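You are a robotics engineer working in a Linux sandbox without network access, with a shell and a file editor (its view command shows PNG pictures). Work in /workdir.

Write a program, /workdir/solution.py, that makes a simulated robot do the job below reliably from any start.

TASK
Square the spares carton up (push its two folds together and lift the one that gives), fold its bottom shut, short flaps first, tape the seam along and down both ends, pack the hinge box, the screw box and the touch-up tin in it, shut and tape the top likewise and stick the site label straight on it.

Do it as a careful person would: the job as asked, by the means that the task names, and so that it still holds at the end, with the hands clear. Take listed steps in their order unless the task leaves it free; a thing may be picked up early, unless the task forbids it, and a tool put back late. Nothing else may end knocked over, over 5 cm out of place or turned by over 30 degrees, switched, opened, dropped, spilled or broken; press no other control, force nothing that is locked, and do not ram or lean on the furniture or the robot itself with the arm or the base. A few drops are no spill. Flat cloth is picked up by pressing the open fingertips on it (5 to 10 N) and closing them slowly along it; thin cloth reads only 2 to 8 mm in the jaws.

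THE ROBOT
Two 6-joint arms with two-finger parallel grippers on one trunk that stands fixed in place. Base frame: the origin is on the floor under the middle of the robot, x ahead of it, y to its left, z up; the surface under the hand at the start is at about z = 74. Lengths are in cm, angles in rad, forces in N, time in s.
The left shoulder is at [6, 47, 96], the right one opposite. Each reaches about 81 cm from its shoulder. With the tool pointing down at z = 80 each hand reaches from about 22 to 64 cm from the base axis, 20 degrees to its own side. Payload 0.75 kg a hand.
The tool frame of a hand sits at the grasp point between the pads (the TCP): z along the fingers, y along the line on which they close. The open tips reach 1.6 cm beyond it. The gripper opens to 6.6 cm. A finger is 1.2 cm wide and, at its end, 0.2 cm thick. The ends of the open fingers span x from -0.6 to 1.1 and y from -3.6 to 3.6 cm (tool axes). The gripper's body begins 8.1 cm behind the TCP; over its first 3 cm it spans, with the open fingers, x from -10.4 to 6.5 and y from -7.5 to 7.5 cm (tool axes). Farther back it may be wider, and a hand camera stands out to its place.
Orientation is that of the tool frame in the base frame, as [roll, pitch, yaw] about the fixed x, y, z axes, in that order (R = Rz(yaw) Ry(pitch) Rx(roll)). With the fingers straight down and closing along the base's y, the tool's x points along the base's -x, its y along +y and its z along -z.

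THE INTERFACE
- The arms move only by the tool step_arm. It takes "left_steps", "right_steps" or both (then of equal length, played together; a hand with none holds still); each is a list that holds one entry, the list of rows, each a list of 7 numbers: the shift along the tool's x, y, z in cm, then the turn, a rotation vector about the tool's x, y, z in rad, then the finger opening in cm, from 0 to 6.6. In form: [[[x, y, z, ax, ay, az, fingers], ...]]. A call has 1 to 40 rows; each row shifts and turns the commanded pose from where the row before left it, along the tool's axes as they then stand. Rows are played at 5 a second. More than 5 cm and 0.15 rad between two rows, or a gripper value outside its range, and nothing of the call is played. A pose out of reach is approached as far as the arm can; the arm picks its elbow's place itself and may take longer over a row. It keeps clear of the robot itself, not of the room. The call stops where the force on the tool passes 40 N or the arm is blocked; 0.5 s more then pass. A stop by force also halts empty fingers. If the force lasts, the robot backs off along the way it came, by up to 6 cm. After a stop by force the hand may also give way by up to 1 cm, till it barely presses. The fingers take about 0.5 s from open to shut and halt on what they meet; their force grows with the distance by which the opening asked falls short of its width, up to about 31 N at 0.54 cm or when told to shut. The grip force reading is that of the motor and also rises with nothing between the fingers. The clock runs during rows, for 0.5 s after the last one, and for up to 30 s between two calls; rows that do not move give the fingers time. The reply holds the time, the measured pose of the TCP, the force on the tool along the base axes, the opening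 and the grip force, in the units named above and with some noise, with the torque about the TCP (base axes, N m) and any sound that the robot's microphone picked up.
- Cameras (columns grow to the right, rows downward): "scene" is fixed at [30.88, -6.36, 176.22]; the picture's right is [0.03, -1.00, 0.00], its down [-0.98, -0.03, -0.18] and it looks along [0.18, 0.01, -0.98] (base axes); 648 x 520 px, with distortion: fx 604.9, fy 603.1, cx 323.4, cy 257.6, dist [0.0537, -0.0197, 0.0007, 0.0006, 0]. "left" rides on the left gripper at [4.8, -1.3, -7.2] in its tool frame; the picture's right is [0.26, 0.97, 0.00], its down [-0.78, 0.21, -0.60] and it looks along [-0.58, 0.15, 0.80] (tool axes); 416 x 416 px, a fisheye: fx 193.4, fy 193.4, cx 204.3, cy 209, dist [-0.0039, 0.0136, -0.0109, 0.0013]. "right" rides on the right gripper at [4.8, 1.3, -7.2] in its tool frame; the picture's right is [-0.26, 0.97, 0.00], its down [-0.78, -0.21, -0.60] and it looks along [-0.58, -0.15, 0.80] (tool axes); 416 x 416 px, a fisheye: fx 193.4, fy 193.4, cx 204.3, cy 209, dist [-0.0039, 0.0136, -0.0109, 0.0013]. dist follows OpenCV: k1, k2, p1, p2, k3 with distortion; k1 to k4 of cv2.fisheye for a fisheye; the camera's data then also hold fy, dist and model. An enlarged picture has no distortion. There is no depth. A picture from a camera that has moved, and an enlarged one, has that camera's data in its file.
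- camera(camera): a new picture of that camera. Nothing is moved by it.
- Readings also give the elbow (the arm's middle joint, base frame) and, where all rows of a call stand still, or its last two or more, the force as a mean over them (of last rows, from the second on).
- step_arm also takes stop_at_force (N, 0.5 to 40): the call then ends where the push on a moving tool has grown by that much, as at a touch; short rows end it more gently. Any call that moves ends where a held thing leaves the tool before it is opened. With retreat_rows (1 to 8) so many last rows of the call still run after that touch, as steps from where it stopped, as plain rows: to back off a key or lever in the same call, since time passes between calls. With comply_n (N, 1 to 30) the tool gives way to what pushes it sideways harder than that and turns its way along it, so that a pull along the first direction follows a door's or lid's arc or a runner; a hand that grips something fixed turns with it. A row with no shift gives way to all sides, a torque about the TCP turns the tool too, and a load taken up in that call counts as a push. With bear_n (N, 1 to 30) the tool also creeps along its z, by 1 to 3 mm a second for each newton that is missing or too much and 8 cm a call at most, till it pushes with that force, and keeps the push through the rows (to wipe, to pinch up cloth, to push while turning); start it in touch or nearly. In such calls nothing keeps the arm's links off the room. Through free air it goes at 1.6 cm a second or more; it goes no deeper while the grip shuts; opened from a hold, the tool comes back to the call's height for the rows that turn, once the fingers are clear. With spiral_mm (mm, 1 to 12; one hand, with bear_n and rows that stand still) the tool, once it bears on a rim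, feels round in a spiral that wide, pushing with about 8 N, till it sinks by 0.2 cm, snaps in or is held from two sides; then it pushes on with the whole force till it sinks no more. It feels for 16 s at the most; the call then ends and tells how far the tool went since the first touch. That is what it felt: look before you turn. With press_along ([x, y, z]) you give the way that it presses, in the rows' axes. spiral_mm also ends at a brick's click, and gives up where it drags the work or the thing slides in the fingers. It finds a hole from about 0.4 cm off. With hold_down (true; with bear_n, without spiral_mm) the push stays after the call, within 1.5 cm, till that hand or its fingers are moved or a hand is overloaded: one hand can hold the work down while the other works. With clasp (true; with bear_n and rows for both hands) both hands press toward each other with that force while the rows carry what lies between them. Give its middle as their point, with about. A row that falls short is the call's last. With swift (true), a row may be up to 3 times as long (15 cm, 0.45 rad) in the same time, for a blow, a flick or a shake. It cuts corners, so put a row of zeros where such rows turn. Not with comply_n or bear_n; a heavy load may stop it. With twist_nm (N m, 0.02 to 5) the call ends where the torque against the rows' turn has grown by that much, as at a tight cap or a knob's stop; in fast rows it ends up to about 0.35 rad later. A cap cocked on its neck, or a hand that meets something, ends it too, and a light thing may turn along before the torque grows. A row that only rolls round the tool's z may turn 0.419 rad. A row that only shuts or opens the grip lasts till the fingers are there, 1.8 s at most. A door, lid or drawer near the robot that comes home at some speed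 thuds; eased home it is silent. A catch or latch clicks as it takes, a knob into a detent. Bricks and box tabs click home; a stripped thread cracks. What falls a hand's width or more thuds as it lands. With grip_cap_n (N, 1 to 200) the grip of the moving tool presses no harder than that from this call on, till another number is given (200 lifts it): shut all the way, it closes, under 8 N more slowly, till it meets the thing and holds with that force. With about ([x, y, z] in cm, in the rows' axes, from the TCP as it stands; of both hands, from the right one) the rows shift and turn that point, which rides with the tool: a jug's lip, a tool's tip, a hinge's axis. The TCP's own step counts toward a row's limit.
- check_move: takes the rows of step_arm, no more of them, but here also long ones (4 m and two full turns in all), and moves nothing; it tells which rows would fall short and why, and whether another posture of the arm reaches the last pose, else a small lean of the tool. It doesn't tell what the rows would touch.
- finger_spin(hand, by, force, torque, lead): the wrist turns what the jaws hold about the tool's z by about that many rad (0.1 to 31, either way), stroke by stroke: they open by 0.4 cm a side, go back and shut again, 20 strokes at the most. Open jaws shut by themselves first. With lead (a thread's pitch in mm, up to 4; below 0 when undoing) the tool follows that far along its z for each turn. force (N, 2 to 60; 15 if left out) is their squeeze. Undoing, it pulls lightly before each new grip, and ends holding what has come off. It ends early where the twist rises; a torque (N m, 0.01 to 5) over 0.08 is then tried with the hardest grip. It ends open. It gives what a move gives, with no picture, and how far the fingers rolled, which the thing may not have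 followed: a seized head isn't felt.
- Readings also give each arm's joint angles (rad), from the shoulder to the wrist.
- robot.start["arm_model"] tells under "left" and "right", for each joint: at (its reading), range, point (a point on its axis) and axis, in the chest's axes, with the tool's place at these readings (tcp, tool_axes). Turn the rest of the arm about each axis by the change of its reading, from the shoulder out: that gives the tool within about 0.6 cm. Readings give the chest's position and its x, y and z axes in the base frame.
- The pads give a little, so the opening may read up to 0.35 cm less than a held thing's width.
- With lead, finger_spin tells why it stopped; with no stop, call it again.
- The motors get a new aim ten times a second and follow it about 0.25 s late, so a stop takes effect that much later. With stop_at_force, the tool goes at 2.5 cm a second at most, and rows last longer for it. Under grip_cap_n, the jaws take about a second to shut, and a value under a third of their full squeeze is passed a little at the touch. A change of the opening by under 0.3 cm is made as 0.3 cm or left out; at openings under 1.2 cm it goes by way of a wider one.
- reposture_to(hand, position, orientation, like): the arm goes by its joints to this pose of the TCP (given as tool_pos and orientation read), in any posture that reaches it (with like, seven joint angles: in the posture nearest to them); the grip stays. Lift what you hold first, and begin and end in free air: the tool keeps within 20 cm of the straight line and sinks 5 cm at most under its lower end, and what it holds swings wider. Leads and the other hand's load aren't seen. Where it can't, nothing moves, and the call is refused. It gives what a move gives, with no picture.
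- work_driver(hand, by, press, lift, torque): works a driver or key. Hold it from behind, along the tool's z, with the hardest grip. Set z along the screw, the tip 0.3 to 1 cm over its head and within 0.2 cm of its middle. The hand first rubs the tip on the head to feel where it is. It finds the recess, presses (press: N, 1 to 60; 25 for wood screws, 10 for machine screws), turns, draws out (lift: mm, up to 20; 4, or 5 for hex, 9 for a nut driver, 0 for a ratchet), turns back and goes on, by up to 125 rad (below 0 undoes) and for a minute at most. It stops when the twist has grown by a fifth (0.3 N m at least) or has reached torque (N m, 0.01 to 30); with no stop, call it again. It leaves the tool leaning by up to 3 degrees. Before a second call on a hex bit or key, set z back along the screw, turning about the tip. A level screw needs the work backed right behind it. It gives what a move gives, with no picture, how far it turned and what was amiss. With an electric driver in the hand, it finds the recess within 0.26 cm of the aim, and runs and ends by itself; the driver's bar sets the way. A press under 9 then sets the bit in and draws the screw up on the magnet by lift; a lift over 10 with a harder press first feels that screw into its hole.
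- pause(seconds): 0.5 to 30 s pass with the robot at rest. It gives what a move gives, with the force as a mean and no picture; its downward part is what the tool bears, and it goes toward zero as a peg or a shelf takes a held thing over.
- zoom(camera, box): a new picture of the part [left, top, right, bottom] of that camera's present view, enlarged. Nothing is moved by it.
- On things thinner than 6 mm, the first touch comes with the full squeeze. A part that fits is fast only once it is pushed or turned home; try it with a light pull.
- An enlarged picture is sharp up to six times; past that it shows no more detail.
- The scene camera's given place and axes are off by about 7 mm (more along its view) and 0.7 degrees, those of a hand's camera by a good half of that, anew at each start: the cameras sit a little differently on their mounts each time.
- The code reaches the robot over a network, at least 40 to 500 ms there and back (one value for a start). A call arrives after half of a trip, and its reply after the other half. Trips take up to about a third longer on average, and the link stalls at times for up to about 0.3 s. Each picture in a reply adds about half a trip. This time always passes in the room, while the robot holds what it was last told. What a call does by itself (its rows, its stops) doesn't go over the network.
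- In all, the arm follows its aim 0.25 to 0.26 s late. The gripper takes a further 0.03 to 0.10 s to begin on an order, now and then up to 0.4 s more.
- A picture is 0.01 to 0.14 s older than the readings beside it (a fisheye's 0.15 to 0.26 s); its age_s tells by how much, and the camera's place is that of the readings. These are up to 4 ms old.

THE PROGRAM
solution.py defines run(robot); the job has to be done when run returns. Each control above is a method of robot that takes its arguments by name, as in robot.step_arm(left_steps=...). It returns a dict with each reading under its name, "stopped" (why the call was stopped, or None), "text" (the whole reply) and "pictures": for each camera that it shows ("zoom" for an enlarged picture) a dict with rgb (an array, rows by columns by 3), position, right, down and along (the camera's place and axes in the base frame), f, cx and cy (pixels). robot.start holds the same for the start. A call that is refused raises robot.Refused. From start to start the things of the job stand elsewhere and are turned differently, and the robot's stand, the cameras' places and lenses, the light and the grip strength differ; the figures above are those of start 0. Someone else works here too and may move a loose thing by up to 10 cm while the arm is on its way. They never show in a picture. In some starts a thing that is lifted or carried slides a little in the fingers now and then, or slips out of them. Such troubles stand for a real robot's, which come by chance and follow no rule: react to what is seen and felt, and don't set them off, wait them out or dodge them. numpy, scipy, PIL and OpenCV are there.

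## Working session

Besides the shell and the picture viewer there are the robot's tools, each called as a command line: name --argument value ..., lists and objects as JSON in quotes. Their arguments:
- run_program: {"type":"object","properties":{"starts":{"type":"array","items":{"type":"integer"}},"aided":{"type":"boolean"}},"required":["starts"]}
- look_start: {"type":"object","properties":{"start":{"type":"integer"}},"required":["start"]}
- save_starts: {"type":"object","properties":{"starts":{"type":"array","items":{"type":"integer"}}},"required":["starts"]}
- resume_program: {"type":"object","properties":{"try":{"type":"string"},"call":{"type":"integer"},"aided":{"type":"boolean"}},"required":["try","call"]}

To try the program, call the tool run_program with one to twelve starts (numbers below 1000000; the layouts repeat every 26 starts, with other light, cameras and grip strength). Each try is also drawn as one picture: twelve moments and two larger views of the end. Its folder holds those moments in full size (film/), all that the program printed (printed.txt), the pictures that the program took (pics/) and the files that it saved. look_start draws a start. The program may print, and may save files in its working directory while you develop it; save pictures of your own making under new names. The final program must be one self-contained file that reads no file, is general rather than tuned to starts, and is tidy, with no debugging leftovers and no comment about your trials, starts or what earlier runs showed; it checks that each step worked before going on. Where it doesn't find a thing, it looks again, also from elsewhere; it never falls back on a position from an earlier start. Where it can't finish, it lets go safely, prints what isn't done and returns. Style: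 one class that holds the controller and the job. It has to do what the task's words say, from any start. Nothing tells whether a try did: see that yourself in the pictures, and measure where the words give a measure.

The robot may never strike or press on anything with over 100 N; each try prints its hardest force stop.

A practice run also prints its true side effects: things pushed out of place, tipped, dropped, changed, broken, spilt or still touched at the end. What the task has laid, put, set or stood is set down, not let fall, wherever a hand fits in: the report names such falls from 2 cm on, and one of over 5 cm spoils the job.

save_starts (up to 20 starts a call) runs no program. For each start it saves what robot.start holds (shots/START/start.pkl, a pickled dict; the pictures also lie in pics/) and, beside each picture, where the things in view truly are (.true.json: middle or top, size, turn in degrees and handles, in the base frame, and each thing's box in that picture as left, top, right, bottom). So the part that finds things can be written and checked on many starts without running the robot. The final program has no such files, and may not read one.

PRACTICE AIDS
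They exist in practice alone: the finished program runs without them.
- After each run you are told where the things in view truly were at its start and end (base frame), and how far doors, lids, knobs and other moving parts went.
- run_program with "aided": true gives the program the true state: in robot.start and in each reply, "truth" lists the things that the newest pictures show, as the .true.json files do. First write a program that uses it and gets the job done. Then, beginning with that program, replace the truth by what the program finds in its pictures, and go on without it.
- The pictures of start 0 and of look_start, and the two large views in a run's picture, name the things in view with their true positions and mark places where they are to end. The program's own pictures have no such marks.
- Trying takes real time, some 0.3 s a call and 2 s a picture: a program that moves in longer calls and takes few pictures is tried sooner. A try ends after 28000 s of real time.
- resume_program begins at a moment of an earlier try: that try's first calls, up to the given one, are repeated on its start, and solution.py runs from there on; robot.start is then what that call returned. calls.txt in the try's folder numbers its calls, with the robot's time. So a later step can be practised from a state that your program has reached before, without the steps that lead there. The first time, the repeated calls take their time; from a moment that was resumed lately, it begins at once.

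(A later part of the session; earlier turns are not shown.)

```bash
cd /workdir/src; cat 30_vision.py 50_seeing.py
```

```text
# ---------------------------------------------------------------- pictures

def camera_pose(picture):
    R = Rotation.from_matrix(np.column_stack([picture['right'], picture['down'], picture['along']]))
    return pose(picture['position'], R.as_matrix())


def project(picture, eye, points):
    """The pixels at which a camera at the pose eye sees these points."""
    d = (np.asarray(points, float) - eye[:3, 3]) @ eye[:3, :3]
    x, y, z = d[..., 0], d[..., 1], d[..., 2]
    if picture.get('model') == 'fisheye':
        r = np.hypot(x, y) + 1e-9
        angle = np.arctan2(r, z)
        scale = angle * np.polyval([*picture['dist'][::-1], 1], np.minimum(angle, 1.3) ** 2) / r
        x, y = x * scale, y * scale
    else:
        x, y = x / z, y / z
        k1, k2, p1, p2, k3 = picture.get('dist', np.zeros(5))
        r2 = np.minimum(x * x + y * y, 1.5)
        scale = 1 + r2 * (k1 + r2 * (k2 + r2 * k3))
        x, y = x * scale + 2 * p1 * x * y + p2 * (r2 + 2 * x * x), y * scale + 2 * p2 * x * y + p1 * (r2 + 2 * y * y)
    return np.stack([picture['cx'] + picture['f'] * x, picture['cy'] + picture.get('fy', picture['f']) * y], axis=-1)


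def sample(image, pixels):
    """The image's values at these pixels, 0 outside it."""
    pixels = np.float32(pixels)
    return cv2.remap(image, pixels[..., 0], pixels[..., 1], cv2.INTER_LINEAR)


def grid(xs, ys, z):
    return np.stack([*np.meshgrid(xs, ys, indexing='ij'), np.full((len(xs), len(ys)), float(z))], axis=-1)


def ramp(value, low, high):
    return np.clip((value - low) / (high - low), 0, 1)


def table_grey(picture):
    points = grid(np.arange(36, 75), np.arange(-62, 40), TABLE)
    rgb = sample(picture['rgb'], project(picture, camera_pose(picture), points)).reshape(-1, 3) + 1.0
    light = rgb.mean(axis=1)
    plain = (np.abs(rgb[:, 0] - rgb[:, 2]) < 0.34 * light) & (light > 0.55 * np.percentile(light[light > 2], 80))
    return np.float32(np.median(rgb[plain], axis=0))


def colours(view, pixels):
    """How well a view fits each of the things' colours at these pixels, from 0 to 1."""
    values = sample(view['image'], pixels)
    rgb, known = values[..., :3], values[..., 3]
    r, g, b = rgb.transpose(2, 0, 1) + 0.03
    warm, rosy, light = (r - b) / (r + b), (r - g) / (r + g), rgb.mean(axis=2)
    card = ramp(warm, 0.12, 0.22) * ramp(warm, 0.56, 0.48) * ramp(rosy, 0.24, 0.18) * ramp(light, 0.1, 0.2)
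    return {'card': card, 'face': card * ramp(light, 0.45, 0.75), 'lit card': ramp(warm, 0.12, 0.22) * ramp(light, 0.33, 0.55),
            'orange': ramp(warm, 0.42, 0.55) * ramp(rosy, 0.42, 0.34),
            'red': ramp(rosy, 0.04, 0.14) * ramp(rosy / np.maximum(warm, 0.01), 0.6, 0.8),
            'blue': ramp(warm, -0.04, -0.16) * ramp(light, 0.15, 0.3),
            'green': ramp(rosy, -0.025, -0.06) * ramp(g - 0.35 * r - 0.65 * b, 0.005, 0.04),
            'white': ramp(light, 0.95, 1.25) * ramp(np.abs(warm), 0.2, 0.1),
            'pale': ramp(light, 0.55, 1.05),
            'plain': ramp(light, 0.45, 0.7) * ramp(warm, 0.26, 0.12),
            'paper': 0.5 + np.clip(light + 3 * warm - 1, -0.5, 0.5) * ramp(warm, 0.22, 0.14) * ramp(light, 0.35, 0.5),
            'dark': ramp(light, 0.7, 0.5) * ramp(np.abs(warm), 0.3, 0.2) * known,
            'known': known, 'rgb': rgb, 'rosy': rosy}


def balanced(picture, grey):
    """The picture in shares of the table's grey, with a fourth channel that tells where it shows anything."""
    rgb = cv2.GaussianBlur(np.float32(picture['rgb']), (0, 0), 0.7) / grey
    rows, columns = np.indices(rgb.shape[:2])
    known = (np.hypot(columns - picture['cx'], rows - picture['cy']) < 195) | (picture.get('model') != 'fisheye')
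    return np.dstack([rgb, np.float32(known)])


def cast(origin, points, parts):
    """The colour that each ray from the origin through the points meets first, '' for none."""
    depth, first = np.full(points.shape[:-1], np.inf), np.full(points.shape[:-1], -1)
    for i, (_, frame, half, rounded) in enumerate(parts):
        start, way = app(inv(frame), origin) / half, (points - origin) @ frame[:3, :3] / half + 1e-9
        ends = (-1 - start) / way, (1 - start) / way
        near, far = np.minimum(*ends).max(axis=-1), np.maximum(*ends).min(axis=-1)
        hit = (0 < near) & (near < far) & (near < depth)
        if rounded:
            hit &= norm((start + near[..., None] * way)[..., :2]) < 1
        depth[hit], first[hit] = near[hit], i
    return np.array([p[0] for p in parts] + [''])[first]


def hidden(origin, points, balls):
    """Whether one of the balls lies between the origin and each point."""
    way, covered = points - origin, np.zeros(points.shape[:-1], bool)
    distance = norm(way)
    for to, radius in zip(balls[:, :3] - origin, balls[:, 3]):
        along = way @ to / distance
        covered |= (along > math.sqrt(max(0, to @ to - radius ** 2))) & (along < distance + 1)
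    return covered


def edge_points(half, rounded):
    """Points along a part's edges and the edges' directions, in its own frame and in half sizes."""
    if rounded:
        angles = np.linspace(0, 2 * math.pi, 32, endpoint=False)
        c, s = np.cos(angles), np.sin(angles)
        return np.column_stack([c, s, np.ones(32)]), np.column_stack([-s, c, np.zeros(32)])
    points, directions = [], []
    for axis in np.flatnonzero(half > 0.5):
        steps = np.linspace(-1, 1, int(5 * math.sqrt(half[axis])) + 4)[1:-1]
        for corner, step in itertools.product(itertools.product((-1, 1), repeat=2), steps):
            if half[2] > 0.05 or corner[1] > 0:
                points.append(np.insert(np.array(corner, float), axis, step))
                directions.append(np.eye(3)[axis])
    return np.array(points), np.array(directions)


def placed_points(parts, index, local):
    frames, halves = (np.array([p[k] for p in parts])[index] for k in (1, 2))
    return np.einsum('nij,nj->ni', frames[:, :3, :3], local * halves) + frames[:, :3, 3]


def outline(view, eye, parts, reach):
    """Matches the outlines of a thing's colours with edges up to reach (cm) away in the picture.

    Gives the parts' numbers, points in their frames, the pixels found for them and the edges' normals there.
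    """
    picture, origin = view['picture'], eye[:3, 3]
    marks = [(i, *edge_points(p[2], p[3])) for i, p in enumerate(parts) if p[0] in TRACED]
    index = np.concatenate([[i] * len(points) for i, points, _ in marks])
    local, directions = (np.vstack([m[k] for m in marks]) for k in (1, 2))
    points, colour = placed_points(parts, index, local), np.array([p[0] for p in parts])[index]
    directions = placed_points(parts, index, local + directions) - points
    directions /= norm(directions)[:, None]
    side = np.cross(directions, points - origin)
    side /= norm(side)[:, None] + 1e-9
    pixel = norm(points - origin) / picture['f']
    offsets = np.column_stack([-2.5 * pixel, -0.2 * pixel, 0.2 * pixel, 2.5 * pixel])
    seen = cast(origin, points[:, None] + offsets[..., None] * side[:, None], parts)
    own = seen == colour[:, None]
    side[own[:, 3]] *= -1
    at = project(picture, eye, points)
    keep = (own[:, 0] == own[:, 1]) & (own[:, 1] != own[:, 2]) & (own[:, 2] == own[:, 3]) & (seen != 'any').all(axis=1)
    keep &= (colour != 'pale') | (seen == 'dark').any(axis=1)
    keep &= (sample(view['image'], at[None])[0, :, 3] > 0.9) & ~hidden(origin, points, view['arms'])
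    if not keep.any():
        return index[keep], local[keep], at[keep], at[keep], 0
    index, local, points, colour, directions, side, at = (a[keep] for a in (index, local, points, colour, directions, side, at))
    normal = (project(picture, eye, points + 0.05 * directions) - at)[:, ::-1] * [1, -1]
    normal *= np.sign(((project(picture, eye, points + 0.05 * side) - at) * normal).sum(axis=1, keepdims=True)) / norm(normal)[:, None]
    span = np.maximum(reach / pixel[keep], 1.5)[:, None]
    steps = np.arange(-math.ceil(span.max()) - 3, math.ceil(span.max()) + 3.1, 0.5)
    maps = colours(view, at[:, None] + steps[:, None] * normal[:, None])
    fits, dark, known = sum(maps[c] * (colour == c)[:, None] for c in set(colour)), maps['dark'], maps['known']
    drop = (fits[:, :-12] + fits[:, 3:-9] - fits[:, 9:-3] - fits[:, 12:]) / 2 * (known[:, 12:] > 0.9) * (np.abs(steps[6:-6]) <= span)
    trusted = np.isin(colour, ('pale', 'green')) | (colour == 'card') & ~hidden(origin, points, view['arms'] * [1, 1, 1, 1.8])
    drop *= (np.minimum(dark[:, 12:], dark[:, 9:-3]) < 0.5) | trusted[:, None]
    best = (drop - 0.15 * np.abs(steps[6:-6]) / span).argmax(axis=1)
    found = at + steps[6:-6][best][:, None] * normal
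    profile = sample(view['image'], found[:, None] + np.linspace(-2.5, 2.5, 11)[:, None] * normal[:, None])[..., :3]
    contrast = profile[:, :1] - profile[:, -1:]
    share = np.clip(((profile - profile[:, -1:]) * contrast).sum(axis=2) / ((contrast ** 2).sum(axis=2) + 1e-6), 0, 1)
    found += ((share.sum(axis=1) - 0.5) / 2 - 2.5)[:, None] * normal
    good = drop[np.arange(len(best)), best] > 0.35
    return index[good], local[good], found[good], normal[good], len(good)


TRACED = ('card', 'face', 'red', 'blue', 'green', 'pale', 'plain')

ERROR_SPREAD = (np.repeat([0.7, 1.2, 0.012], [2, 1, 3]),  # of the scene camera's place and axes
                np.repeat([0.04, 0.4, 0.006, 0.001, 0.3, 0.5, 0.006], [6, 3, 2, 1, 2, 1, 3]))  # of an arm's joints, footing, camera
NUDGE = 0.001


def spread(spot):
    """How far each value of a spot may be off; a carton with all its flaps shut has a fixed shape."""
    return np.array([3, 3, 10, 1.5, 0.1, 0.1, 0.1, 0.1] if min(spot[4:], default=0) > 89 else [3.0, 3, 10, 6, 15, 15, 15, 15])[:len(spot)]


def nudges(spreads):
    return np.vstack([0 * spreads, NUDGE * np.diag(spreads)])


    # ------------------------------------------------------------ looking

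    def view(self, camera, picture):
        """A picture with what is needed to measure in it."""
        if camera not in self.grey:
            self.grey[camera] = table_grey(picture)
        arms = [self.balls(h, self.joints(h), self.width(h)) for h in HANDS if h != camera]
        if camera in HANDS:
            arms.append(carried(self.tool(camera), finger_balls(self.width(camera)) * [1, 1, 1, 1.35]))
        view = {'camera': camera, 'picture': picture, 'image': balanced(picture, self.grey[camera]),
                'arms': np.vstack(arms), 'mount': camera_pose(picture)}
        if camera in HANDS:
            view.update(motors=self.motors(camera), mount=inv(self.reading(camera)) @ view['mount'])
        return view

    def look(self, camera):
        return self.view(camera, self.call('camera', camera=camera)['pictures'][camera])

    def looks(self, name):
        """Views by the scene camera and by each empty hand that is near the thing."""
        near = [h for h in HANDS if self.load[h] is NO_LOAD and norm(self.aim(h)[:2, 3] - self.spots[name][:2]) < 42]
        self.latest = [self.look(camera) for camera in (*near, 'scene')]
        return self.latest

    def eye(self, view, error=None):
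        """Where the camera of a view truly was."""
        camera = view['camera']
        error = self.errors[camera] if error is None else error
        T = view['mount'] @ offset(error[-6:])
        return footing(camera, error) @ fk(camera, view['motors'] + error[:6]) @ T if camera in HANDS else T

    def overhead(self, views, points, names):
        """The maps of the named colours at these points, blended from all views, and the weight that each view has at each point."""
        sums, weights = dict.fromkeys(names, 0), []
        for view in views:
            eye = self.eye(view)
            maps, way = colours(view, project(view['picture'], eye, points)), eye[:3, 3] - points
            weight = maps['known'] * ramp(way[..., 2] / norm(way), 0.55, 0.9) * (way @ eye[:3, 2] < 0)
            weights.append(np.float32(weight * ~hidden(eye[:3, 3], points, view['arms']) * np.minimum(view['picture']['f'] / norm(way), 10)))
            for c in names:
                sums[c] = sums[c] + (maps[c].T * weights[-1].T).T
        return {c: np.float32(sums[c].T / (sum(weights).T + 0.05)).T for c in names}, np.array(weights)

    def table_edge(self, views, points, contrast):
        """The first row of these points on the table's plane at which the table ends in a straight line, or the view does."""
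        maps, weights = self.overhead(views, points, ['rgb'])
        balls = np.insert(points.reshape(-1, 3), 3, 2.5, axis=1)
        bare = np.min([gaps(balls, self.obstacles[name]) for name in ('carton', 'label', 'gun', *GOODS)], axis=0) > 0
        usable = (weights.sum(axis=0) > 1) & bare.reshape(points.shape[:2])
        change = np.ma.masked_array(maps['rgb'][4:] - maps['rgb'][:-4], np.dstack([~(usable[4:] & usable[:-4])] * 3))
        strength = norm(np.ma.median(change, axis=1).filled(1))
        return points[3 + np.argmax(np.r_[strength, 1] > contrast), 0]

    def seam(self, view, rim):
        """The dark line between the long flaps: how plain it is, how far it lies off the rim's middle and how far it is turned."""
        best, across = (0, 0, 0), np.arange(-50, 51) * 0.06
        maps, weights = self.overhead([view], app(rim, grid(np.arange(-44, 45) / 4, across, 0)), ['rgb', 'card'])
        light = maps['rgb'].mean(axis=2) + 0.05
        beside, card = (np.minimum(np.roll(a, 7, 1), np.roll(a, -7, 1)) for a in (light, maps['card'] * (weights[0] > 0.3)))
        groove = np.clip(1 - light / beside, 0, 0.5) * card
        for turn in np.arange(-7, 7.1, 0.25):
            line = sum(np.roll(row, -round((i - 44) / 4 * sin(turn) / 0.06)) for i, row in enumerate(groove)) / 4
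            best = max(best, (line.max() - np.median(line), across[line.argmax()], turn))
        return best

    def match(self, views, name, spot, reach, turns):
        """The best match of a thing within reach (cm) of a spot and at these turns from it: its score, up to 1, and its spot."""
        parts = shape(name, spot)
        height = max(p[1][2, 3] for p in parts)
        radius = max(norm(p[1][:2, 3] - spot[:2]) + norm(p[2]) for p in parts) + 2
        step = max(0.3, radius / 50)
        inner, outer = (np.arange(-int(r / step), int(r / step) + 1) * step for r in (radius, radius + reach))
        maps, weights = self.overhead(views, grid(spot[0] + outer, spot[1] + outer, height), {p[0] for p in parts} - {'any'})
        unseen = np.float32(0.35 * ramp(weights.sum(axis=0), 0.5, 0))
        origin = np.average([self.eye(view)[:3, 3] for view in views], axis=0, weights=weights.sum(axis=(1, 2)) + 1e-9)
        best = (-1, spot)
        for turn in turns:
            turned = np.r_[spot[:2], spot[2] + turn, spot[3:]]
            seen, score = cast(origin, grid(spot[0] + inner, spot[1] + inner, height), shape(name, turned)), 0
            for colour, values in maps.items():
                inside = seen == colour
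                around = (cv2.blur(np.float32(inside), (9, 9)) > 0.1) & ~inside & (seen != 'any')
                template = np.float32(inside / max(1, inside.sum()) - around / max(1, around.sum()))
                score = score + cv2.matchTemplate(values + unseen, template, cv2.TM_CCORR) / len(maps)
            where = np.array(np.unravel_index(score.argmax(), score.shape))
            if score.max() > best[0]:
                best = (float(score.max()), np.r_[turned[:2] + (where - (len(score) - 1) / 2) * step, turned[2:]])
        return best

    def fit(self, views, spots, reaches, calibrate=False):
        """Moves the things (and the cameras' and joints' errors) till their outlines lie on those in the views.

        Gives the spots, and for each thing the share of its outline that the better views show there.
        """
        state = {name: np.array(spot, float) for name, spot in spots.items()}
        prior = {name: (spot.copy(), spread(spot)) for name, spot in state.items()}
        for camera in {view['camera'] for view in views} if calibrate else ():
            state[camera] = self.errors[camera].copy()
            prior[camera] = (0, ERROR_SPREAD[camera in HANDS])
        ends = np.cumsum([0] + [len(x) for x in state.values()])
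        columns = {key: slice(a, b) for key, a, b in zip(state, ends, ends[1:])}
        for reach in reaches:
            bodies = {name: [shape(name, state[name] + d) for d in nudges(prior[name][1])] for name in spots}
            slopes, misses, noise, shares = [], [], [], {name: [0.0] for name in spots}
            for view in views:
                camera, picture = view['camera'], view['picture']
                eyes = [self.eye(view, state[camera] + d) for d in nudges(prior[camera][1])] if calibrate else [self.eye(view)]
                for name, body in bodies.items():
                    index, local, found, normal, count = outline(view, eyes[0], body[0], reach)
                    if len(index) < 4:
                        continue
                    points = [placed_points(parts, index, local) for parts in body]
                    slope = np.zeros((len(index), ends[-1]))
                    for key, pairs in ((name, [(eyes[0], p) for p in points]), (camera, [(e, points[0]) for e in eyes])):
                        miss = np.column_stack([((project(picture, *pair) - found) * normal).sum(axis=1) for pair in pairs])
                        if key in columns:
                            slope[:, columns[key]] = (miss[:, 1:] - miss[:, :1]) / NUDGE
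                    pixel = norm(points[0] - eyes[0][:3, 3]) / picture['f']
                    slopes.append(slope), misses.append(miss[:, 0]), noise.append(np.hypot(0.4, max(0.06, reach / 5) / pixel))
                    shares[name].append((np.abs(miss[:, 0]) < np.hypot(0.8, 0.2 / pixel)).sum() / max(count, 20))
            if not slopes:
                return spots, dict.fromkeys(spots, 0.0)
            noise = np.concatenate(noise)
            slope, miss = np.vstack(slopes) / noise[:, None], np.concatenate(misses) / noise
            drift, step = np.concatenate([(state[key] - prior[key][0]) / prior[key][1] for key in state]), np.zeros(ends[-1])
            for _ in range(8):
                weighted = slope.T / (1 + (miss + slope @ step) ** 2) / 6
                step = -np.linalg.solve(weighted @ slope + np.eye(ends[-1]), weighted @ miss + drift)
            for key in state:
                state[key] += step[columns[key]] * prior[key][1]
        for camera in state.keys() - spots.keys():
            if camera in HANDS:
                self.q[camera] = self.q[camera] + (state[camera] - self.errors[camera])[:6]
            self.errors[camera] = state[camera]
        return {name: state[name] for name in spots}, {name: sorted(found)[-1 - len(found) // 5] for name, found in shares.items()}
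```

```bash
cd /workdir/src; cat vz.py x_peek.py st.sh dry.py dryall.sh mk.py ed.py; cat mc.sh; cat mc.py fake.py
```

```text
import sys,glob,pickle,os,time
os.chdir('/workdir/src')
sys.path.insert(0,'/workdir/src')
exec(''.join(open(f).read() for f in sorted(glob.glob('[1-8]*.py'))))
np.set_printoptions(precision=2, suppress=True, linewidth=220)
STARTS=[31,45,47,49,37,38,42,32,35,28,46,41]
def dumps(s,run='059'): return [pickle.load(open(f,'rb')) for f in sorted(glob.glob(f'/workdir/runs/{run}_start{s}/dump/*.pkl'))]
def show(ims,cols,name='/tmp/a.png'):
    H=max(i.shape[0] for i in ims); W=max(i.shape[1] for i in ims)
    ims=[i if i.ndim==3 else np.dstack([i]*3) for i in ims]
    ims=[np.pad(np.clip(i,0,255).astype(np.uint8),((0,H-i.shape[0]+2),(0,W-i.shape[1]+2),(0,0))) for i in ims]
    while len(ims)%cols: ims.append(ims[0]*0)
    cv2.imwrite(name,np.vstack([np.hstack(ims[i:i+cols]) for i in range(0,len(ims),cols)])[...,::-1])
class R0:
    def __init__(s,now): s.start=now
def setup(ds):
    b=Packer(R0(ds[0]['now'])); vs=[]
    for d in ds:
        b.now=d['now']; vs.append(b.view(d['src'],d['pic']))
    return b,vs
def truths(things):
    o={}
    for n,k,dy in (('flat','spares carton',90),('hinge box','hinge box',0),('screw box','screw box',90),('tin','touch-up tin',0),('gun','red tape gun',0),('label','site label',90)):
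        if k in things: t=things[k]; o[n]=np.array([*t['centre'][:2],wrap(t['yaw']+dy)],float)
    return o
def draw(b,v,spots,reach=0.4,scale=1,crop=None):
    im=cv2.resize(v['picture']['rgb'],None,fx=scale,fy=scale,interpolation=cv2.INTER_CUBIC); eye=b.eye(v)
    for n,s in spots.items():
        parts=shape(n,s); i,l,f,nn,c=outline(v,eye,parts,reach)
        if len(i):
            for p,q in zip(project(v['picture'],eye,placed_points(parts,i,l)),f):
                cv2.circle(im,tuple(int(round(a)) for a in (q+.5)*scale-.5),0 if scale<2 else 1,(255,0,255),-1); cv2.circle(im,tuple(int(round(a)) for a in (p+.5)*scale-.5),0 if scale<2 else 1,(0,255,0),-1)
    return im
def load(key,call):
    run,st=key.split('_'); f=[x for x in sorted(glob.glob(f'/workdir/runs/{run}_start{st}/dump/*.pkl')) if int(x.split('/')[-1][:4])>=call][0]
    d=pickle.load(open(f,'rb')); b=Packer(R0(d['now'])); b.errors=d['errors']; b.grey=d['grey']; b.spots=d['spots']; b.q={h:b.joints(h) for h in HANDS}
    return b,b.view(d['src'],d['pic']),d
def true_carton(d,name,near):
    T=d['things']; t=T['inside']; f='bottom' if name=='inverted' else 'top'; c=T['left wall']['now']
    return np.array([*t['top'][:2], near+wrap(t['yaw']-near,180), c if name=='inverted' else 180-c]+[T.get(f'{w} {f} flap',{}).get('now',0) for w in ('left','right','front','back')])
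def state(key,name):
    run,st=key.split('_'); b=Packer.__new__(Packer); b.__dict__.update(pickle.load(open(f'/workdir/runs/{run}_start{st}/{name}.pkl','rb'))); return b

def run(robot):
    b = Dev(robot, '/workdir/runs/141_start484923/4.pkl')
    def transform(script, state, spot):
        b.play(script, 0, 5)
        st = script[5]
        for i in range(len(st['left'])):
            b.move(left=st['left'][i], right=st['right'][i], speed=10)
            b.look('scene'); T = b.things
            log('   @', i, T['spares carton']['tilt'] if T['spares carton']['call'] == b.calls else None,
                *[(n, T[n]['centre'], round(T[n]['now'])) for n in ('front top flap', 'back top flap', 'back wall') if T[n]['call'] == b.calls])
        b.play(script, 6)
        raise KeyboardInterrupt
    b.transform = transform
    try: b.stand_up()
    except KeyboardInterrupt: pass


STATE, FIRST, LAST = None, 0, 3
#!/bin/bash
# st.sh RUN_DIR|- STATE_NAME FIRST LAST : build the dev program resuming from a saved state
cd /workdir/src; s=None; [ "$1" != - ] && s="'/workdir/runs/$1/$2.pkl'" && grep "^== $2 " ../runs/$1/log.txt
sed -i "s|^STATE, FIRST, LAST = .*|STATE, FIRST, LAST = $s, $3, $4|" x_job.py; python3 mk.py x_job.py
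"""Whole job on a stand-in robot with perception stubbed: python3 dry.py LAYOUTS (uses ../solution.py dev build)."""
import sys,os,pickle,time,traceback,numpy as np
sys.path.insert(0,'/workdir/src'); import fake
LAY=pickle.load(open('/workdir/layouts2.pkl','rb'))
src=compile(open('/workdir/solution.py').read(),'solution.py','exec')
for i in map(int,sys.argv[1:]):
    os.makedirs(f'/tmp/dry/{i}',exist_ok=True); os.chdir(f'/tmp/dry/{i}')
    if os.path.exists('log.txt'): os.remove('log.txt')
    G={'__name__':'solution'}; exec(src,G); Dev=G['Dev']; G['STIFFNESS']=G['STIFFNESS']*1e4; G['TRAIL_UP']=G['TRAIL_UP']*0; G['TRAIL_DOWN']=G['TRAIL_DOWN']*0
    class Dry(Dev):
        def survey(s):
            sp,(f,l)=LAY[i]
            f=f if i>25 else 20.7 if i in (16,19) else 35.7 if i in (12,13,24) else 30.7 if i in (0,20,25) else 25.7
            if i==1: l=48
            s.edges=(f,l)
            for n,v in sp.items(): s.note(n,v)
            s.withdraw()
        def check_grip(s): pass
        def look(s,c): return {'camera':c}
        def seam(s,*a): return (0,0,0)
        def find(s,n,*a,**k): s.note(n,s.spots[n]); return True
        def seek(s,n,*a,**k): return (1 if n==s.state else 0), s.spots[n]
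        def call(s,name,**k):
            r=Dev.call(s,name,**k); s.heard+=['rip','snap']; return r
        def width(s,h):
            if s.jaw[h]>0: return s.jaw[h]
            f=sys._getframe(1)
            if f.f_code.co_name=='check_width': return G['GOODS'][f.f_locals['name']][1]
            return 2.2 if f.f_code.co_name=='take_gun' or s.load[h]['weight'] else 0.25
        def confirm(s,*a): pass
        def band(s,*a): return 1
        def shows(s,*a): return 0
        def label_error(s,*a): return np.zeros(3)
    if os.path.exists('/workdir/src/dry_extra.py'): exec(open('/workdir/src/dry_extra.py').read())
    G['Dev']=Dry; G['STATE'],G['FIRST'],G['LAST'],G['PEEK']=None,0,99,False; G['print']=lambda *a,**k: print(*a,**k) if k else None
    f=fake.Fake(G,pickle.load(open(f'/workdir/shots/{i%26}/start.pkl','rb'))); t=time.time()
    G['run'](f)
    bad=[l.strip()[:230] for l in open('log.txt') if l.startswith(('FAILED','TROUBLE','  tight'))]
    bad=list(dict.fromkeys(bad))
    print(i,round(f.t),'s cpu',round(time.time()-t),*['\n    '+x for x in bad],flush=True)
#!/bin/bash
cd /workdir/src; export OMP_NUM_THREADS=1; a=(); b=(); n=0
for i in ${@:-$(seq 0 25)}; do ((n++%2)) && b+=($i) || a+=($i); done
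timeout 560 python3 dry.py ${a[@]} >/tmp/o1 2>&1 & timeout 560 python3 dry.py ${b[@]} >/tmp/o2 2>&1; wait
cat /tmp/o1 /tmp/o2 | awk '/^[0-9]+ [0-9]+ s cpu/{h=$1; n++; next} {if(h!=""){printf "\n%s:",h; h=""}; printf "%s",$0} END{print "\n" n " run"}' | sed -e 's/  */ /g' -e 's/tight //g' -e 's/:[0-9][0-9]* / /g' | cut -c1-${W:-300}
"""mk.py [x_file]: no argument builds the final program; with one, the development build."""
import sys,glob,os
os.chdir(os.path.dirname(os.path.abspath(__file__)))
fs=sorted(glob.glob('[1-8]*.py'))+(['dev_overlay.py',sys.argv[1]] if len(sys.argv)>1 else ['90_run.py'])
src=''.join(open(f).read() for f in fs)
compile(src,'solution.py','exec'); open('/workdir/solution.py','w').write(src)
def sub(f,a,b,n=1):
    f='/workdir/src/'+f; s=open(f).read(); assert s.count(a)>=1,(f,a)
    if n==1: assert s.count(a)==1,(f,a,s.count(a))
    open(f,'w').write(s.replace(a,b))
def swap(f,start,end,new):
    """replace from the text start up to (not including) the text end"""
    f='/workdir/src/'+f; s=open(f).read(); i=s.index(start); j=s.index(end,i+1) if end else len(s); open(f,'w').write(s[:i]+new+s[j:])
#!/bin/bash
# mc.sh FROM TO : results in /tmp/mc.out
cd /workdir/src; export OMP_NUM_THREADS=1; cp ../solution.py /tmp/mc_solution.py; export SRC=/tmp/mc_solution.py
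python3 mc.py $(seq $1 2 $2) >/tmp/mc1 2>&1 & python3 mc.py $(seq $(($1+1)) 2 $2) >/tmp/mc2 2>&1; wait
sort -n /tmp/mc1 /tmp/mc2 | sed -e 's/  */ /g' -e 's/tight //g' -e 's/:[0-9][0-9]* / /g' -e "s/[()']//g" -e 's/TROUBLE //g' > /tmp/mc.out
"""Monte Carlo dry runs with real joint errors and scatter: python3 mc.py SEEDS... (layout = seed mod 26)"""
import sys,os,pickle,time,glob,numpy as np
sys.path.insert(0,'/workdir/src'); import fake
LAY=pickle.load(open('/workdir/layouts2.pkl','rb'))
if not os.path.exists('/workdir/errors.pkl'):
    E=[]
    for f in sorted(glob.glob('/workdir/runs/1[0-9][0-9]_start*/1.pkl')):
        e=pickle.load(open(f,'rb'))['errors']; E.append({h:e[h] for h in('left','right')})
    pickle.dump(E,open('/workdir/errors.pkl','wb'))
E=pickle.load(open('/workdir/errors.pkl','rb'))
src=compile(open(os.environ.get('SRC','/workdir/solution.py')).read(),'solution.py','exec'); K=float(os.environ.get('K',1))
for seed in map(int,sys.argv[1:]):
    i=seed%26; rng=np.random.default_rng(seed)
    os.makedirs(f'/tmp/mc/{seed}',exist_ok=True); os.chdir(f'/tmp/mc/{seed}')
    for f in glob.glob('*.*'): os.remove(f)
    G={'__name__':'solution'}; exec(src,G); Dev=G['Dev']; G['STIFFNESS']=G['STIFFNESS']*1e4; G['TRAIL_UP']=G['TRAIL_UP']*0; G['TRAIL_DOWN']=G['TRAIL_DOWN']*0
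    last={}
    def true(s,n):
        v=s.spots[n].copy()
        if n in last and (last[n].shape!=v.shape or np.abs(last[n]-v).max()>1e-6) or n not in last:
            moved=n not in last or np.abs(last[n][:3]-v[:3]).max()>1e-6
            k=K*(0.3 if not moved else 1 if n not in last or n in('lying','flat') else 0.45)
            v[:3]+=rng.normal(size=3)*[.7,.7,2]*k
            if len(v)==8 and v[7]==30: v[:3]+=G['DRIFT'][n][:3]
        last[n]=v; return v
    class Dry(Dev):
        def survey(s):
            sp,(f,l)=LAY[i]
            f=20.7 if i in (16,19) else 35.7 if i in (12,13,24) else 30.7 if i in (0,20,25) else 25.7
            if i==1: l=48
            s.edges=(f+rng.normal()*.3,l)
            for h in G['HANDS']: s.errors[h]=E[rng.integers(len(E))][h].copy(); s.q[h]=s.q[h]+s.errors[h][:6]
            d=rng.normal(size=3)*[.4,.3,.5]
            for n,v in sp.items(): s.note(n,np.array(v)+d); last[n]=s.spots[n].copy()
            s.withdraw()
        def check_grip(s):
            w=rng.normal(3,5*K); s.grip_on_gun=G['inv'](G['slipped']([rng.normal(.2,.3),rng.normal(0,.25),w]))@G['gun_grip'](); s.load['right']=G['gun_load'](s.grip_on_gun)
        def look(s,c): return {'camera':c}
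        def seam(s,*a): return (0,0,0)
        def find(s,n,*a,**k): s.note(n,true(s,n)); return True
        def seek(s,n,*a,**k):
            if n!=s.state: return 0,s.spots[n]
            s.spots[n]=true(s,n); return 1,s.spots[n]
        def call(s,name,**k):
            r=Dev.call(s,name,**k); s.heard+=['rip','snap']; return r
        def width(s,h):
            if s.jaw[h]>0: return s.jaw[h]
            f=sys._getframe(1)
            if f.f_code.co_name=='check_width': return G['GOODS'][f.f_locals['name']][1]
            return 2.2 if f.f_code.co_name=='take_gun' or s.load[h]['weight'] else 0.25
        def confirm(s,*a): pass
        def band(s,*a): return 1
        def shows(s,*a): return 0
        def label_error(s,*a): return np.zeros(3)
    G['Dev']=Dry; G['STATE'],G['FIRST'],G['LAST'],G['PEEK']=None,0,int(os.environ.get('LAST',99)),False; G['print']=lambda *a,**k: print(*a,**k) if k else None
    f=fake.Fake(G,pickle.load(open(f'/workdir/shots/{i}/start.pkl','rb'))); t=time.time()
    G['run'](f)
    bad=[l.strip()[:130] for l in open('log.txt') if l.startswith(('FAILED','TROUBLE','  tight'))]
    if any(b.startswith(('FAILED','TROUBLE')) for b in bad): print(seed,f'L{i}',' | '.join(dict.fromkeys(bad)),flush=True)
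    else:
        for x in glob.glob('*.pkl')+['fric.txt']: os.remove(x)
"""Stand-in robot that follows every command exactly (reach check only)."""
import sys,os,runpy,pickle,re,json,glob,numpy as np
def load():
    os.makedirs('/tmp/dry',exist_ok=True); os.chdir('/tmp/dry')
    if os.path.exists('log.txt'): os.remove('log.txt')
    G={'__name__':'solution'}; exec(compile(open('/workdir/solution.py').read(),'solution.py','exec'),G); return G
def truth(i):
    out={}
    for f in glob.glob(f'/workdir/shots/{i}/pics/*.true.json'):
        d=json.load(open(f))
        for t in (d if isinstance(d,list) else d.get('things',d)): out[t['name']]=t
    return list(out.values())
class Fake:
    class Refused(Exception): pass
    def __init__(s,G,now,sent=None,truth=()):
        s.G=G; s.now=now; s.truth=list(truth); Rot=G['Rotation']
        s.T=dict(sent) if sent else {h:G['pose'](now[h+'_tool_pos'],G['DOWN']) for h in G['HANDS']}
        s.q={h:np.delete(now[h+'_joint angles'],2) for h in s.T}; s.w={h:now[h+'_gripper_width'] for h in s.T}; s.t=0; s.start=s.reply(); s.low={}
    def reply(s):
        r=dict(s.now,stopped=None,text='',truth=s.truth,time=s.t); r.setdefault('pictures',{})
        for h,T in s.T.items():
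            r[h+'_tool_pos']=T[:3,3]; r[h+'_orientation']=s.G['Rotation'].from_matrix(T[:3,:3]).as_euler('xyz'); r[h+'_joint angles']=np.insert(s.q[h],2,0); r[h+'_gripper_width']=s.w[h]
        return r
    def step_arm(s,**k):
        G=s.G; n=0
        for h in s.T:
            rows=k.get(h+'_steps',[[]])[0]; n=max(n,len(rows))
            for row in rows:
                s.T[h]=s.T[h]@G['pose'](row[:3],G['rotation'](row[3:6])); s.q[h],sp=G['ik_near'](h,s.T[h],s.q[h]); s.w[h]=row[6]
                L=G['LIMITS']; m=min((s.q[h]-L[:,0]).min(),(L[:,1]-s.q[h]).min())
                s.low[h]=np.minimum(s.low.get(h,[99,99,99]),[sp,m,abs(s.q[h][4])])
        s.t+=n/5+0.5
        return s.reply()
    def reposture_to(s,hand,position,orientation,like):
        s.T[hand]=s.G['pose'](position,s.G['Rotation'].from_euler('xyz',orientation).as_matrix()); s.q[hand]=np.delete(like,2); return s.reply()
    def __getattr__(s,n): return lambda **k: dict(s.reply(),pictures={})
if __name__=='__main__':
    import time
    G=load()
    for i in map(int,sys.argv[1:]):
        f=Fake(G,pickle.load(open(f'/workdir/shots/{i}/start.pkl','rb')),truth=truth(i)); t=time.time()
        try: G['run'](f); print(i,'ok',round(f.t),'s, cpu',round(time.time()-t),f.low)
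        except Exception as e:
            import traceback; print(i,'FAIL',[(t.name,t.lineno) for t in traceback.extract_tb(e.__traceback__)][1:],repr(e))
```

```bash
cd /workdir/src; cp -r /workdir/src /workdir/src_139; cat 10_geom.py | sed -n 1,241p
```

```text
"""Makes up, packs, tapes and labels the spares carton with two arms.

Lengths are in cm, forces in N; joint angles are in rad, all other angles in degrees.
"""
import contextlib
import functools
import itertools
import math
import re

import cv2
import numpy as np
from scipy.optimize import least_squares
from scipy.spatial.transform import Rotation

# ---------------------------------------------------------------- poses

X, Y, Z = np.eye(3)
TABLE = 74.0


def sin(angle):
    return math.sin(math.radians(angle))


def cos(angle):
    return math.cos(math.radians(angle))


def wrap(angle, period=360):
    return (angle + period / 2) % period - period / 2


def norm(v):
    return np.linalg.norm(v, axis=-1)


def unit(v):
    return np.asarray(v, float) / norm(v)


def Rx(angle):
    c, s = cos(angle), sin(angle)
    return np.array([[1.0, 0, 0], [0, c, -s], [0, s, c]])


def Ry(angle):
    c, s = cos(angle), sin(angle)
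    return np.array([[c, 0, s], [0, 1.0, 0], [-s, 0, c]])


def Rz(angle):
    c, s = cos(angle), sin(angle)
    return np.array([[c, -s, 0], [s, c, 0], [0, 0, 1.0]])


def rotvec(R):
    return Rotation.from_matrix(R).as_rotvec()


def rotation(vector):
    return cv2.Rodrigues(np.asarray(vector, float))[0]


def axes(z, x):
    """The rotation with this z axis whose x axis is nearest to x."""
    z = unit(z)
    y = unit(np.cross(z, x))
    return np.column_stack([np.cross(y, z), y, z])


def pose(position=(0, 0, 0), R=np.eye(3)):
    T = np.eye(4)
    T[:3, :3], T[:3, 3] = R, position
    return T


def offset(error):
    """The small move that a shift and a rotation vector make."""
    return pose(error[:3], rotation(error[3:]))


def placed(spot, z=TABLE):
    """The frame of a spot (x, y, yaw) at a height."""
    return pose([spot[0], spot[1], z], Rz(spot[2]))


def change(spot, other):
    """How far two spots differ, a turn of five degrees counting as a centimetre."""
    return norm([spot[0] - other[0], spot[1] - other[1], wrap(spot[2] - other[2]) / 5])


def inv(T):
    return pose(-T[:3, :3].T @ T[:3, 3], T[:3, :3].T)


def app(T, points):
    return np.asarray(points, float) @ T[:3, :3].T + T[:3, 3]


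def shifted(T, step):
    return pose(T[:3, 3] + step, T[:3, :3])


def back(T, distance):
    return shifted(T, -distance * T[:3, 2])


def blend(A, B, t):
    R = A[:3, :3] @ rotation(rotvec(A[:3, :3].T @ B[:3, :3]) * t)
    return pose(A[:3, 3] + t * (B[:3, 3] - A[:3, 3]), R)


def apart(A, B):
    """Distance and turn (rad) between two poses."""
    turn = math.acos(min(1, max(-1, ((A[:3, :3] * B[:3, :3]).sum() - 1) / 2)))
    return float(norm(B[:3, 3] - A[:3, 3])), turn


def tip_at(point, R, tip=(0, 0, 1.6)):
    """The tool pose that brings a point of the hand, the fingertips by default, to this place."""
    return pose(np.asarray(point, float) - R @ np.array(tip, float), R)


DOWN = axes(-Z, -X)

# ---------------------------------------------------------------- the arms

HANDS = ('left', 'right')
SIDE = {'left': 1, 'right': -1}
OTHER = {'left': 'right', 'right': 'left'}
UPPER_ARM, FOREARM, HAND, CRANK = 30.59, 30.0, 20.0, 0.1974
LIMITS = np.array([[-3.05, 3.05], [-1.815, 1.2217], [0.035, 3.106], [-3.054, 3.054], [-1.8326, 2.199], [-3.054, 3.054]])
STIFFNESS = np.array([72.0, 320.0, 260.0, 75.0, 100.0, 12.0])  # N m per rad
TRAIL_UP = np.array([3, 8, 7, 5, 5, 6]) / 1000  # how far friction holds each joint back
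TRAIL_DOWN = np.array([3, 6, 10, 5, 5, 6]) / 1000
SWEEP = np.array([50, 45, 35, 15, 20, 8.0])  # how far each joint moves the hand, per rad


def shoulder(hand):
    return np.array([6.0, 47.0 * SIDE[hand], 96.0])


def footing(hand, error):
    """What an arm's being set a little off on its stand does to its poses."""
    return pose(shoulder(hand)) @ offset(error[6:12]) @ pose(-shoulder(hand))


def links(hand, q):
    """Tool pose, elbow and wrist at these joint angles."""
    a = np.degrees(q)
    R = Rz(-SIDE[hand] * a[0])
    elbow = shoulder(hand) + R @ Ry(a[1] + math.degrees(CRANK))[:, 2] * UPPER_ARM
    R = R @ Ry(a[1] + a[2])
    wrist = elbow + R[:, 2] * FOREARM
    R = R @ Rz(-SIDE[hand] * a[3]) @ Ry(a[4]) @ Rz(-SIDE[hand] * a[5])
    return pose(wrist + R[:, 2] * HAND, R), elbow, wrist


def fk(hand, q):
    return links(hand, q)[0]


def ik(hand, T, flipped=False):
    """Joint angles with the wrist bent down or flipped over, and the reach that the arm has to spare."""
    m, s = -SIDE[hand], -1 if flipped else 1
    w = T[:3, 3] - T[:3, 2] * HAND - shoulder(hand)
    spare = UPPER_ARM + FOREARM - math.sqrt(w @ w)
    d = min(max(UPPER_ARM + FOREARM - spare, 1), UPPER_ARM + FOREARM - 1e-6)
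    head, lean = math.atan2(w[1], w[0]), math.atan2(math.hypot(w[0], w[1]), w[2])
    upper = lean - math.acos((UPPER_ARM ** 2 + d * d - FOREARM ** 2) / (2 * UPPER_ARM * d)) - CRANK
    fore = lean + math.acos((FOREARM ** 2 + d * d - UPPER_ARM ** 2) / (2 * FOREARM * d))
    W = (Rz(math.degrees(head)) @ Ry(math.degrees(fore))).T @ T[:3, :3]
    return np.array([m * head, upper, fore - upper, m * math.atan2(s * W[1, 2], s * W[0, 2]),
                     s * math.acos(max(-1, min(1, W[2, 2]))), m * math.atan2(s * W[2, 1], -s * W[2, 0])]), spare


def ik_near(hand, T, near):
    q, spare = ik(hand, T, near[4] < 0)
    return near + wrap(q - near, 2 * math.pi), spare


def give(hand, q, force, point):
    """How far the joints yield when this point of the hand exerts this force (both in tool axes)."""
    if not force.any():
        return np.zeros(6)
    T = fk(hand, q)
    lever = np.array([app(fk(hand, q + d), point) - app(T, point) for d in np.eye(6) * 1e-4]) * 100
    return lever @ (T[:3, :3] @ force) / STIFFNESS


def strength(hand, q, weight):
    """How much farther out the shoulder could still lift the arm with this weight."""
    T, _, wrist = links(hand, q)
    return 67.5 - 2.7 * weight - (0.63, 0.37) @ norm((np.array([wrist, T[:3, 3]]) - shoulder(hand))[:, :2])


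def finger_balls(jaw):
    """The fingers as balls (x, y, z, radius) in the tool frame."""
    finger = np.array([(0.2, 0.1, 1.1, 0.6), (0.1, 0.3, 0.2, 0.85), (-0.2, 0.5, -1.0, 1.25), (-0.6, 0.8, -2.7, 1.7), (-1.1, 1.8, -5.6, 2.7)])
    finger[:, 1] += jaw / 2
    return np.vstack([finger, finger * [1, -1, 1, 1]])


def hand_balls(hand, jaw):
    eye = -1.3 * SIDE[hand]
    rail = [(0, y, -9.5, 1.7) for y in (-5.8, -3, 0, 3, 5.8)]
    body = [(-7.4, 0, -11.9, 3.7), (-4, 0, -12.5, 2.2), (4.8, eye, -8.2, 1.8), (3.2, eye, -10.5, 2.0), (0, 0, -13, 3.7), (0, 0, -17, 3.7)]
    return np.vstack([finger_balls(jaw), rail, body])


def carried(T, balls):
    return np.column_stack([app(T, balls[:, :3]), balls[:, 3]])


def block(T, size):
    """An obstacle, which is a list of boxes: one of this size about the frame T."""
    return [(inv(T), np.asarray(size, float) / 2)]


def gaps(balls, obstacle):
    d = np.array([np.abs(app(T, balls[:, :3])) - half for T, half in obstacle])
    return (norm(np.maximum(d, 0)) + np.minimum(d.max(axis=2), 0)).min(axis=0) - balls[:, 3]


def gap(balls, obstacle):
    return float(gaps(balls, obstacle).min())


def gap_between(a, b):
    return float((norm(a[:, None, :3] - b[None, :, :3]) - a[:, None, 3] - b[None, :, 3]).min())


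STAND = {'table': block(pose([60, 0, 64]), [200, 200, 20]), 'plate': block(pose([0, 0, 80.75]), [39, 140, 6.5]),
         'mast': block(pose([-14, 0, 110]), [12, 16, 120]),
         'shoulders': [box for hand in HANDS for box in block(pose(shoulder(hand) - 4 * Z), [16, 16, 21])]}
HAND_BALLS = len(hand_balls('left', 0))
FIXED = ('plate', 'label', 'leaflet', 'gun')  # what the work has to keep clear of
NO_LOAD = {'balls': np.zeros((0, 4)), 'point': np.array([0, 0, 1.6]), 'weight': 0.0, 'middle': np.zeros(3), 'dip': 1.1}
REST = np.array([0.2, -0.45, 1.85, 0.0, 1.55, 0.0])
```

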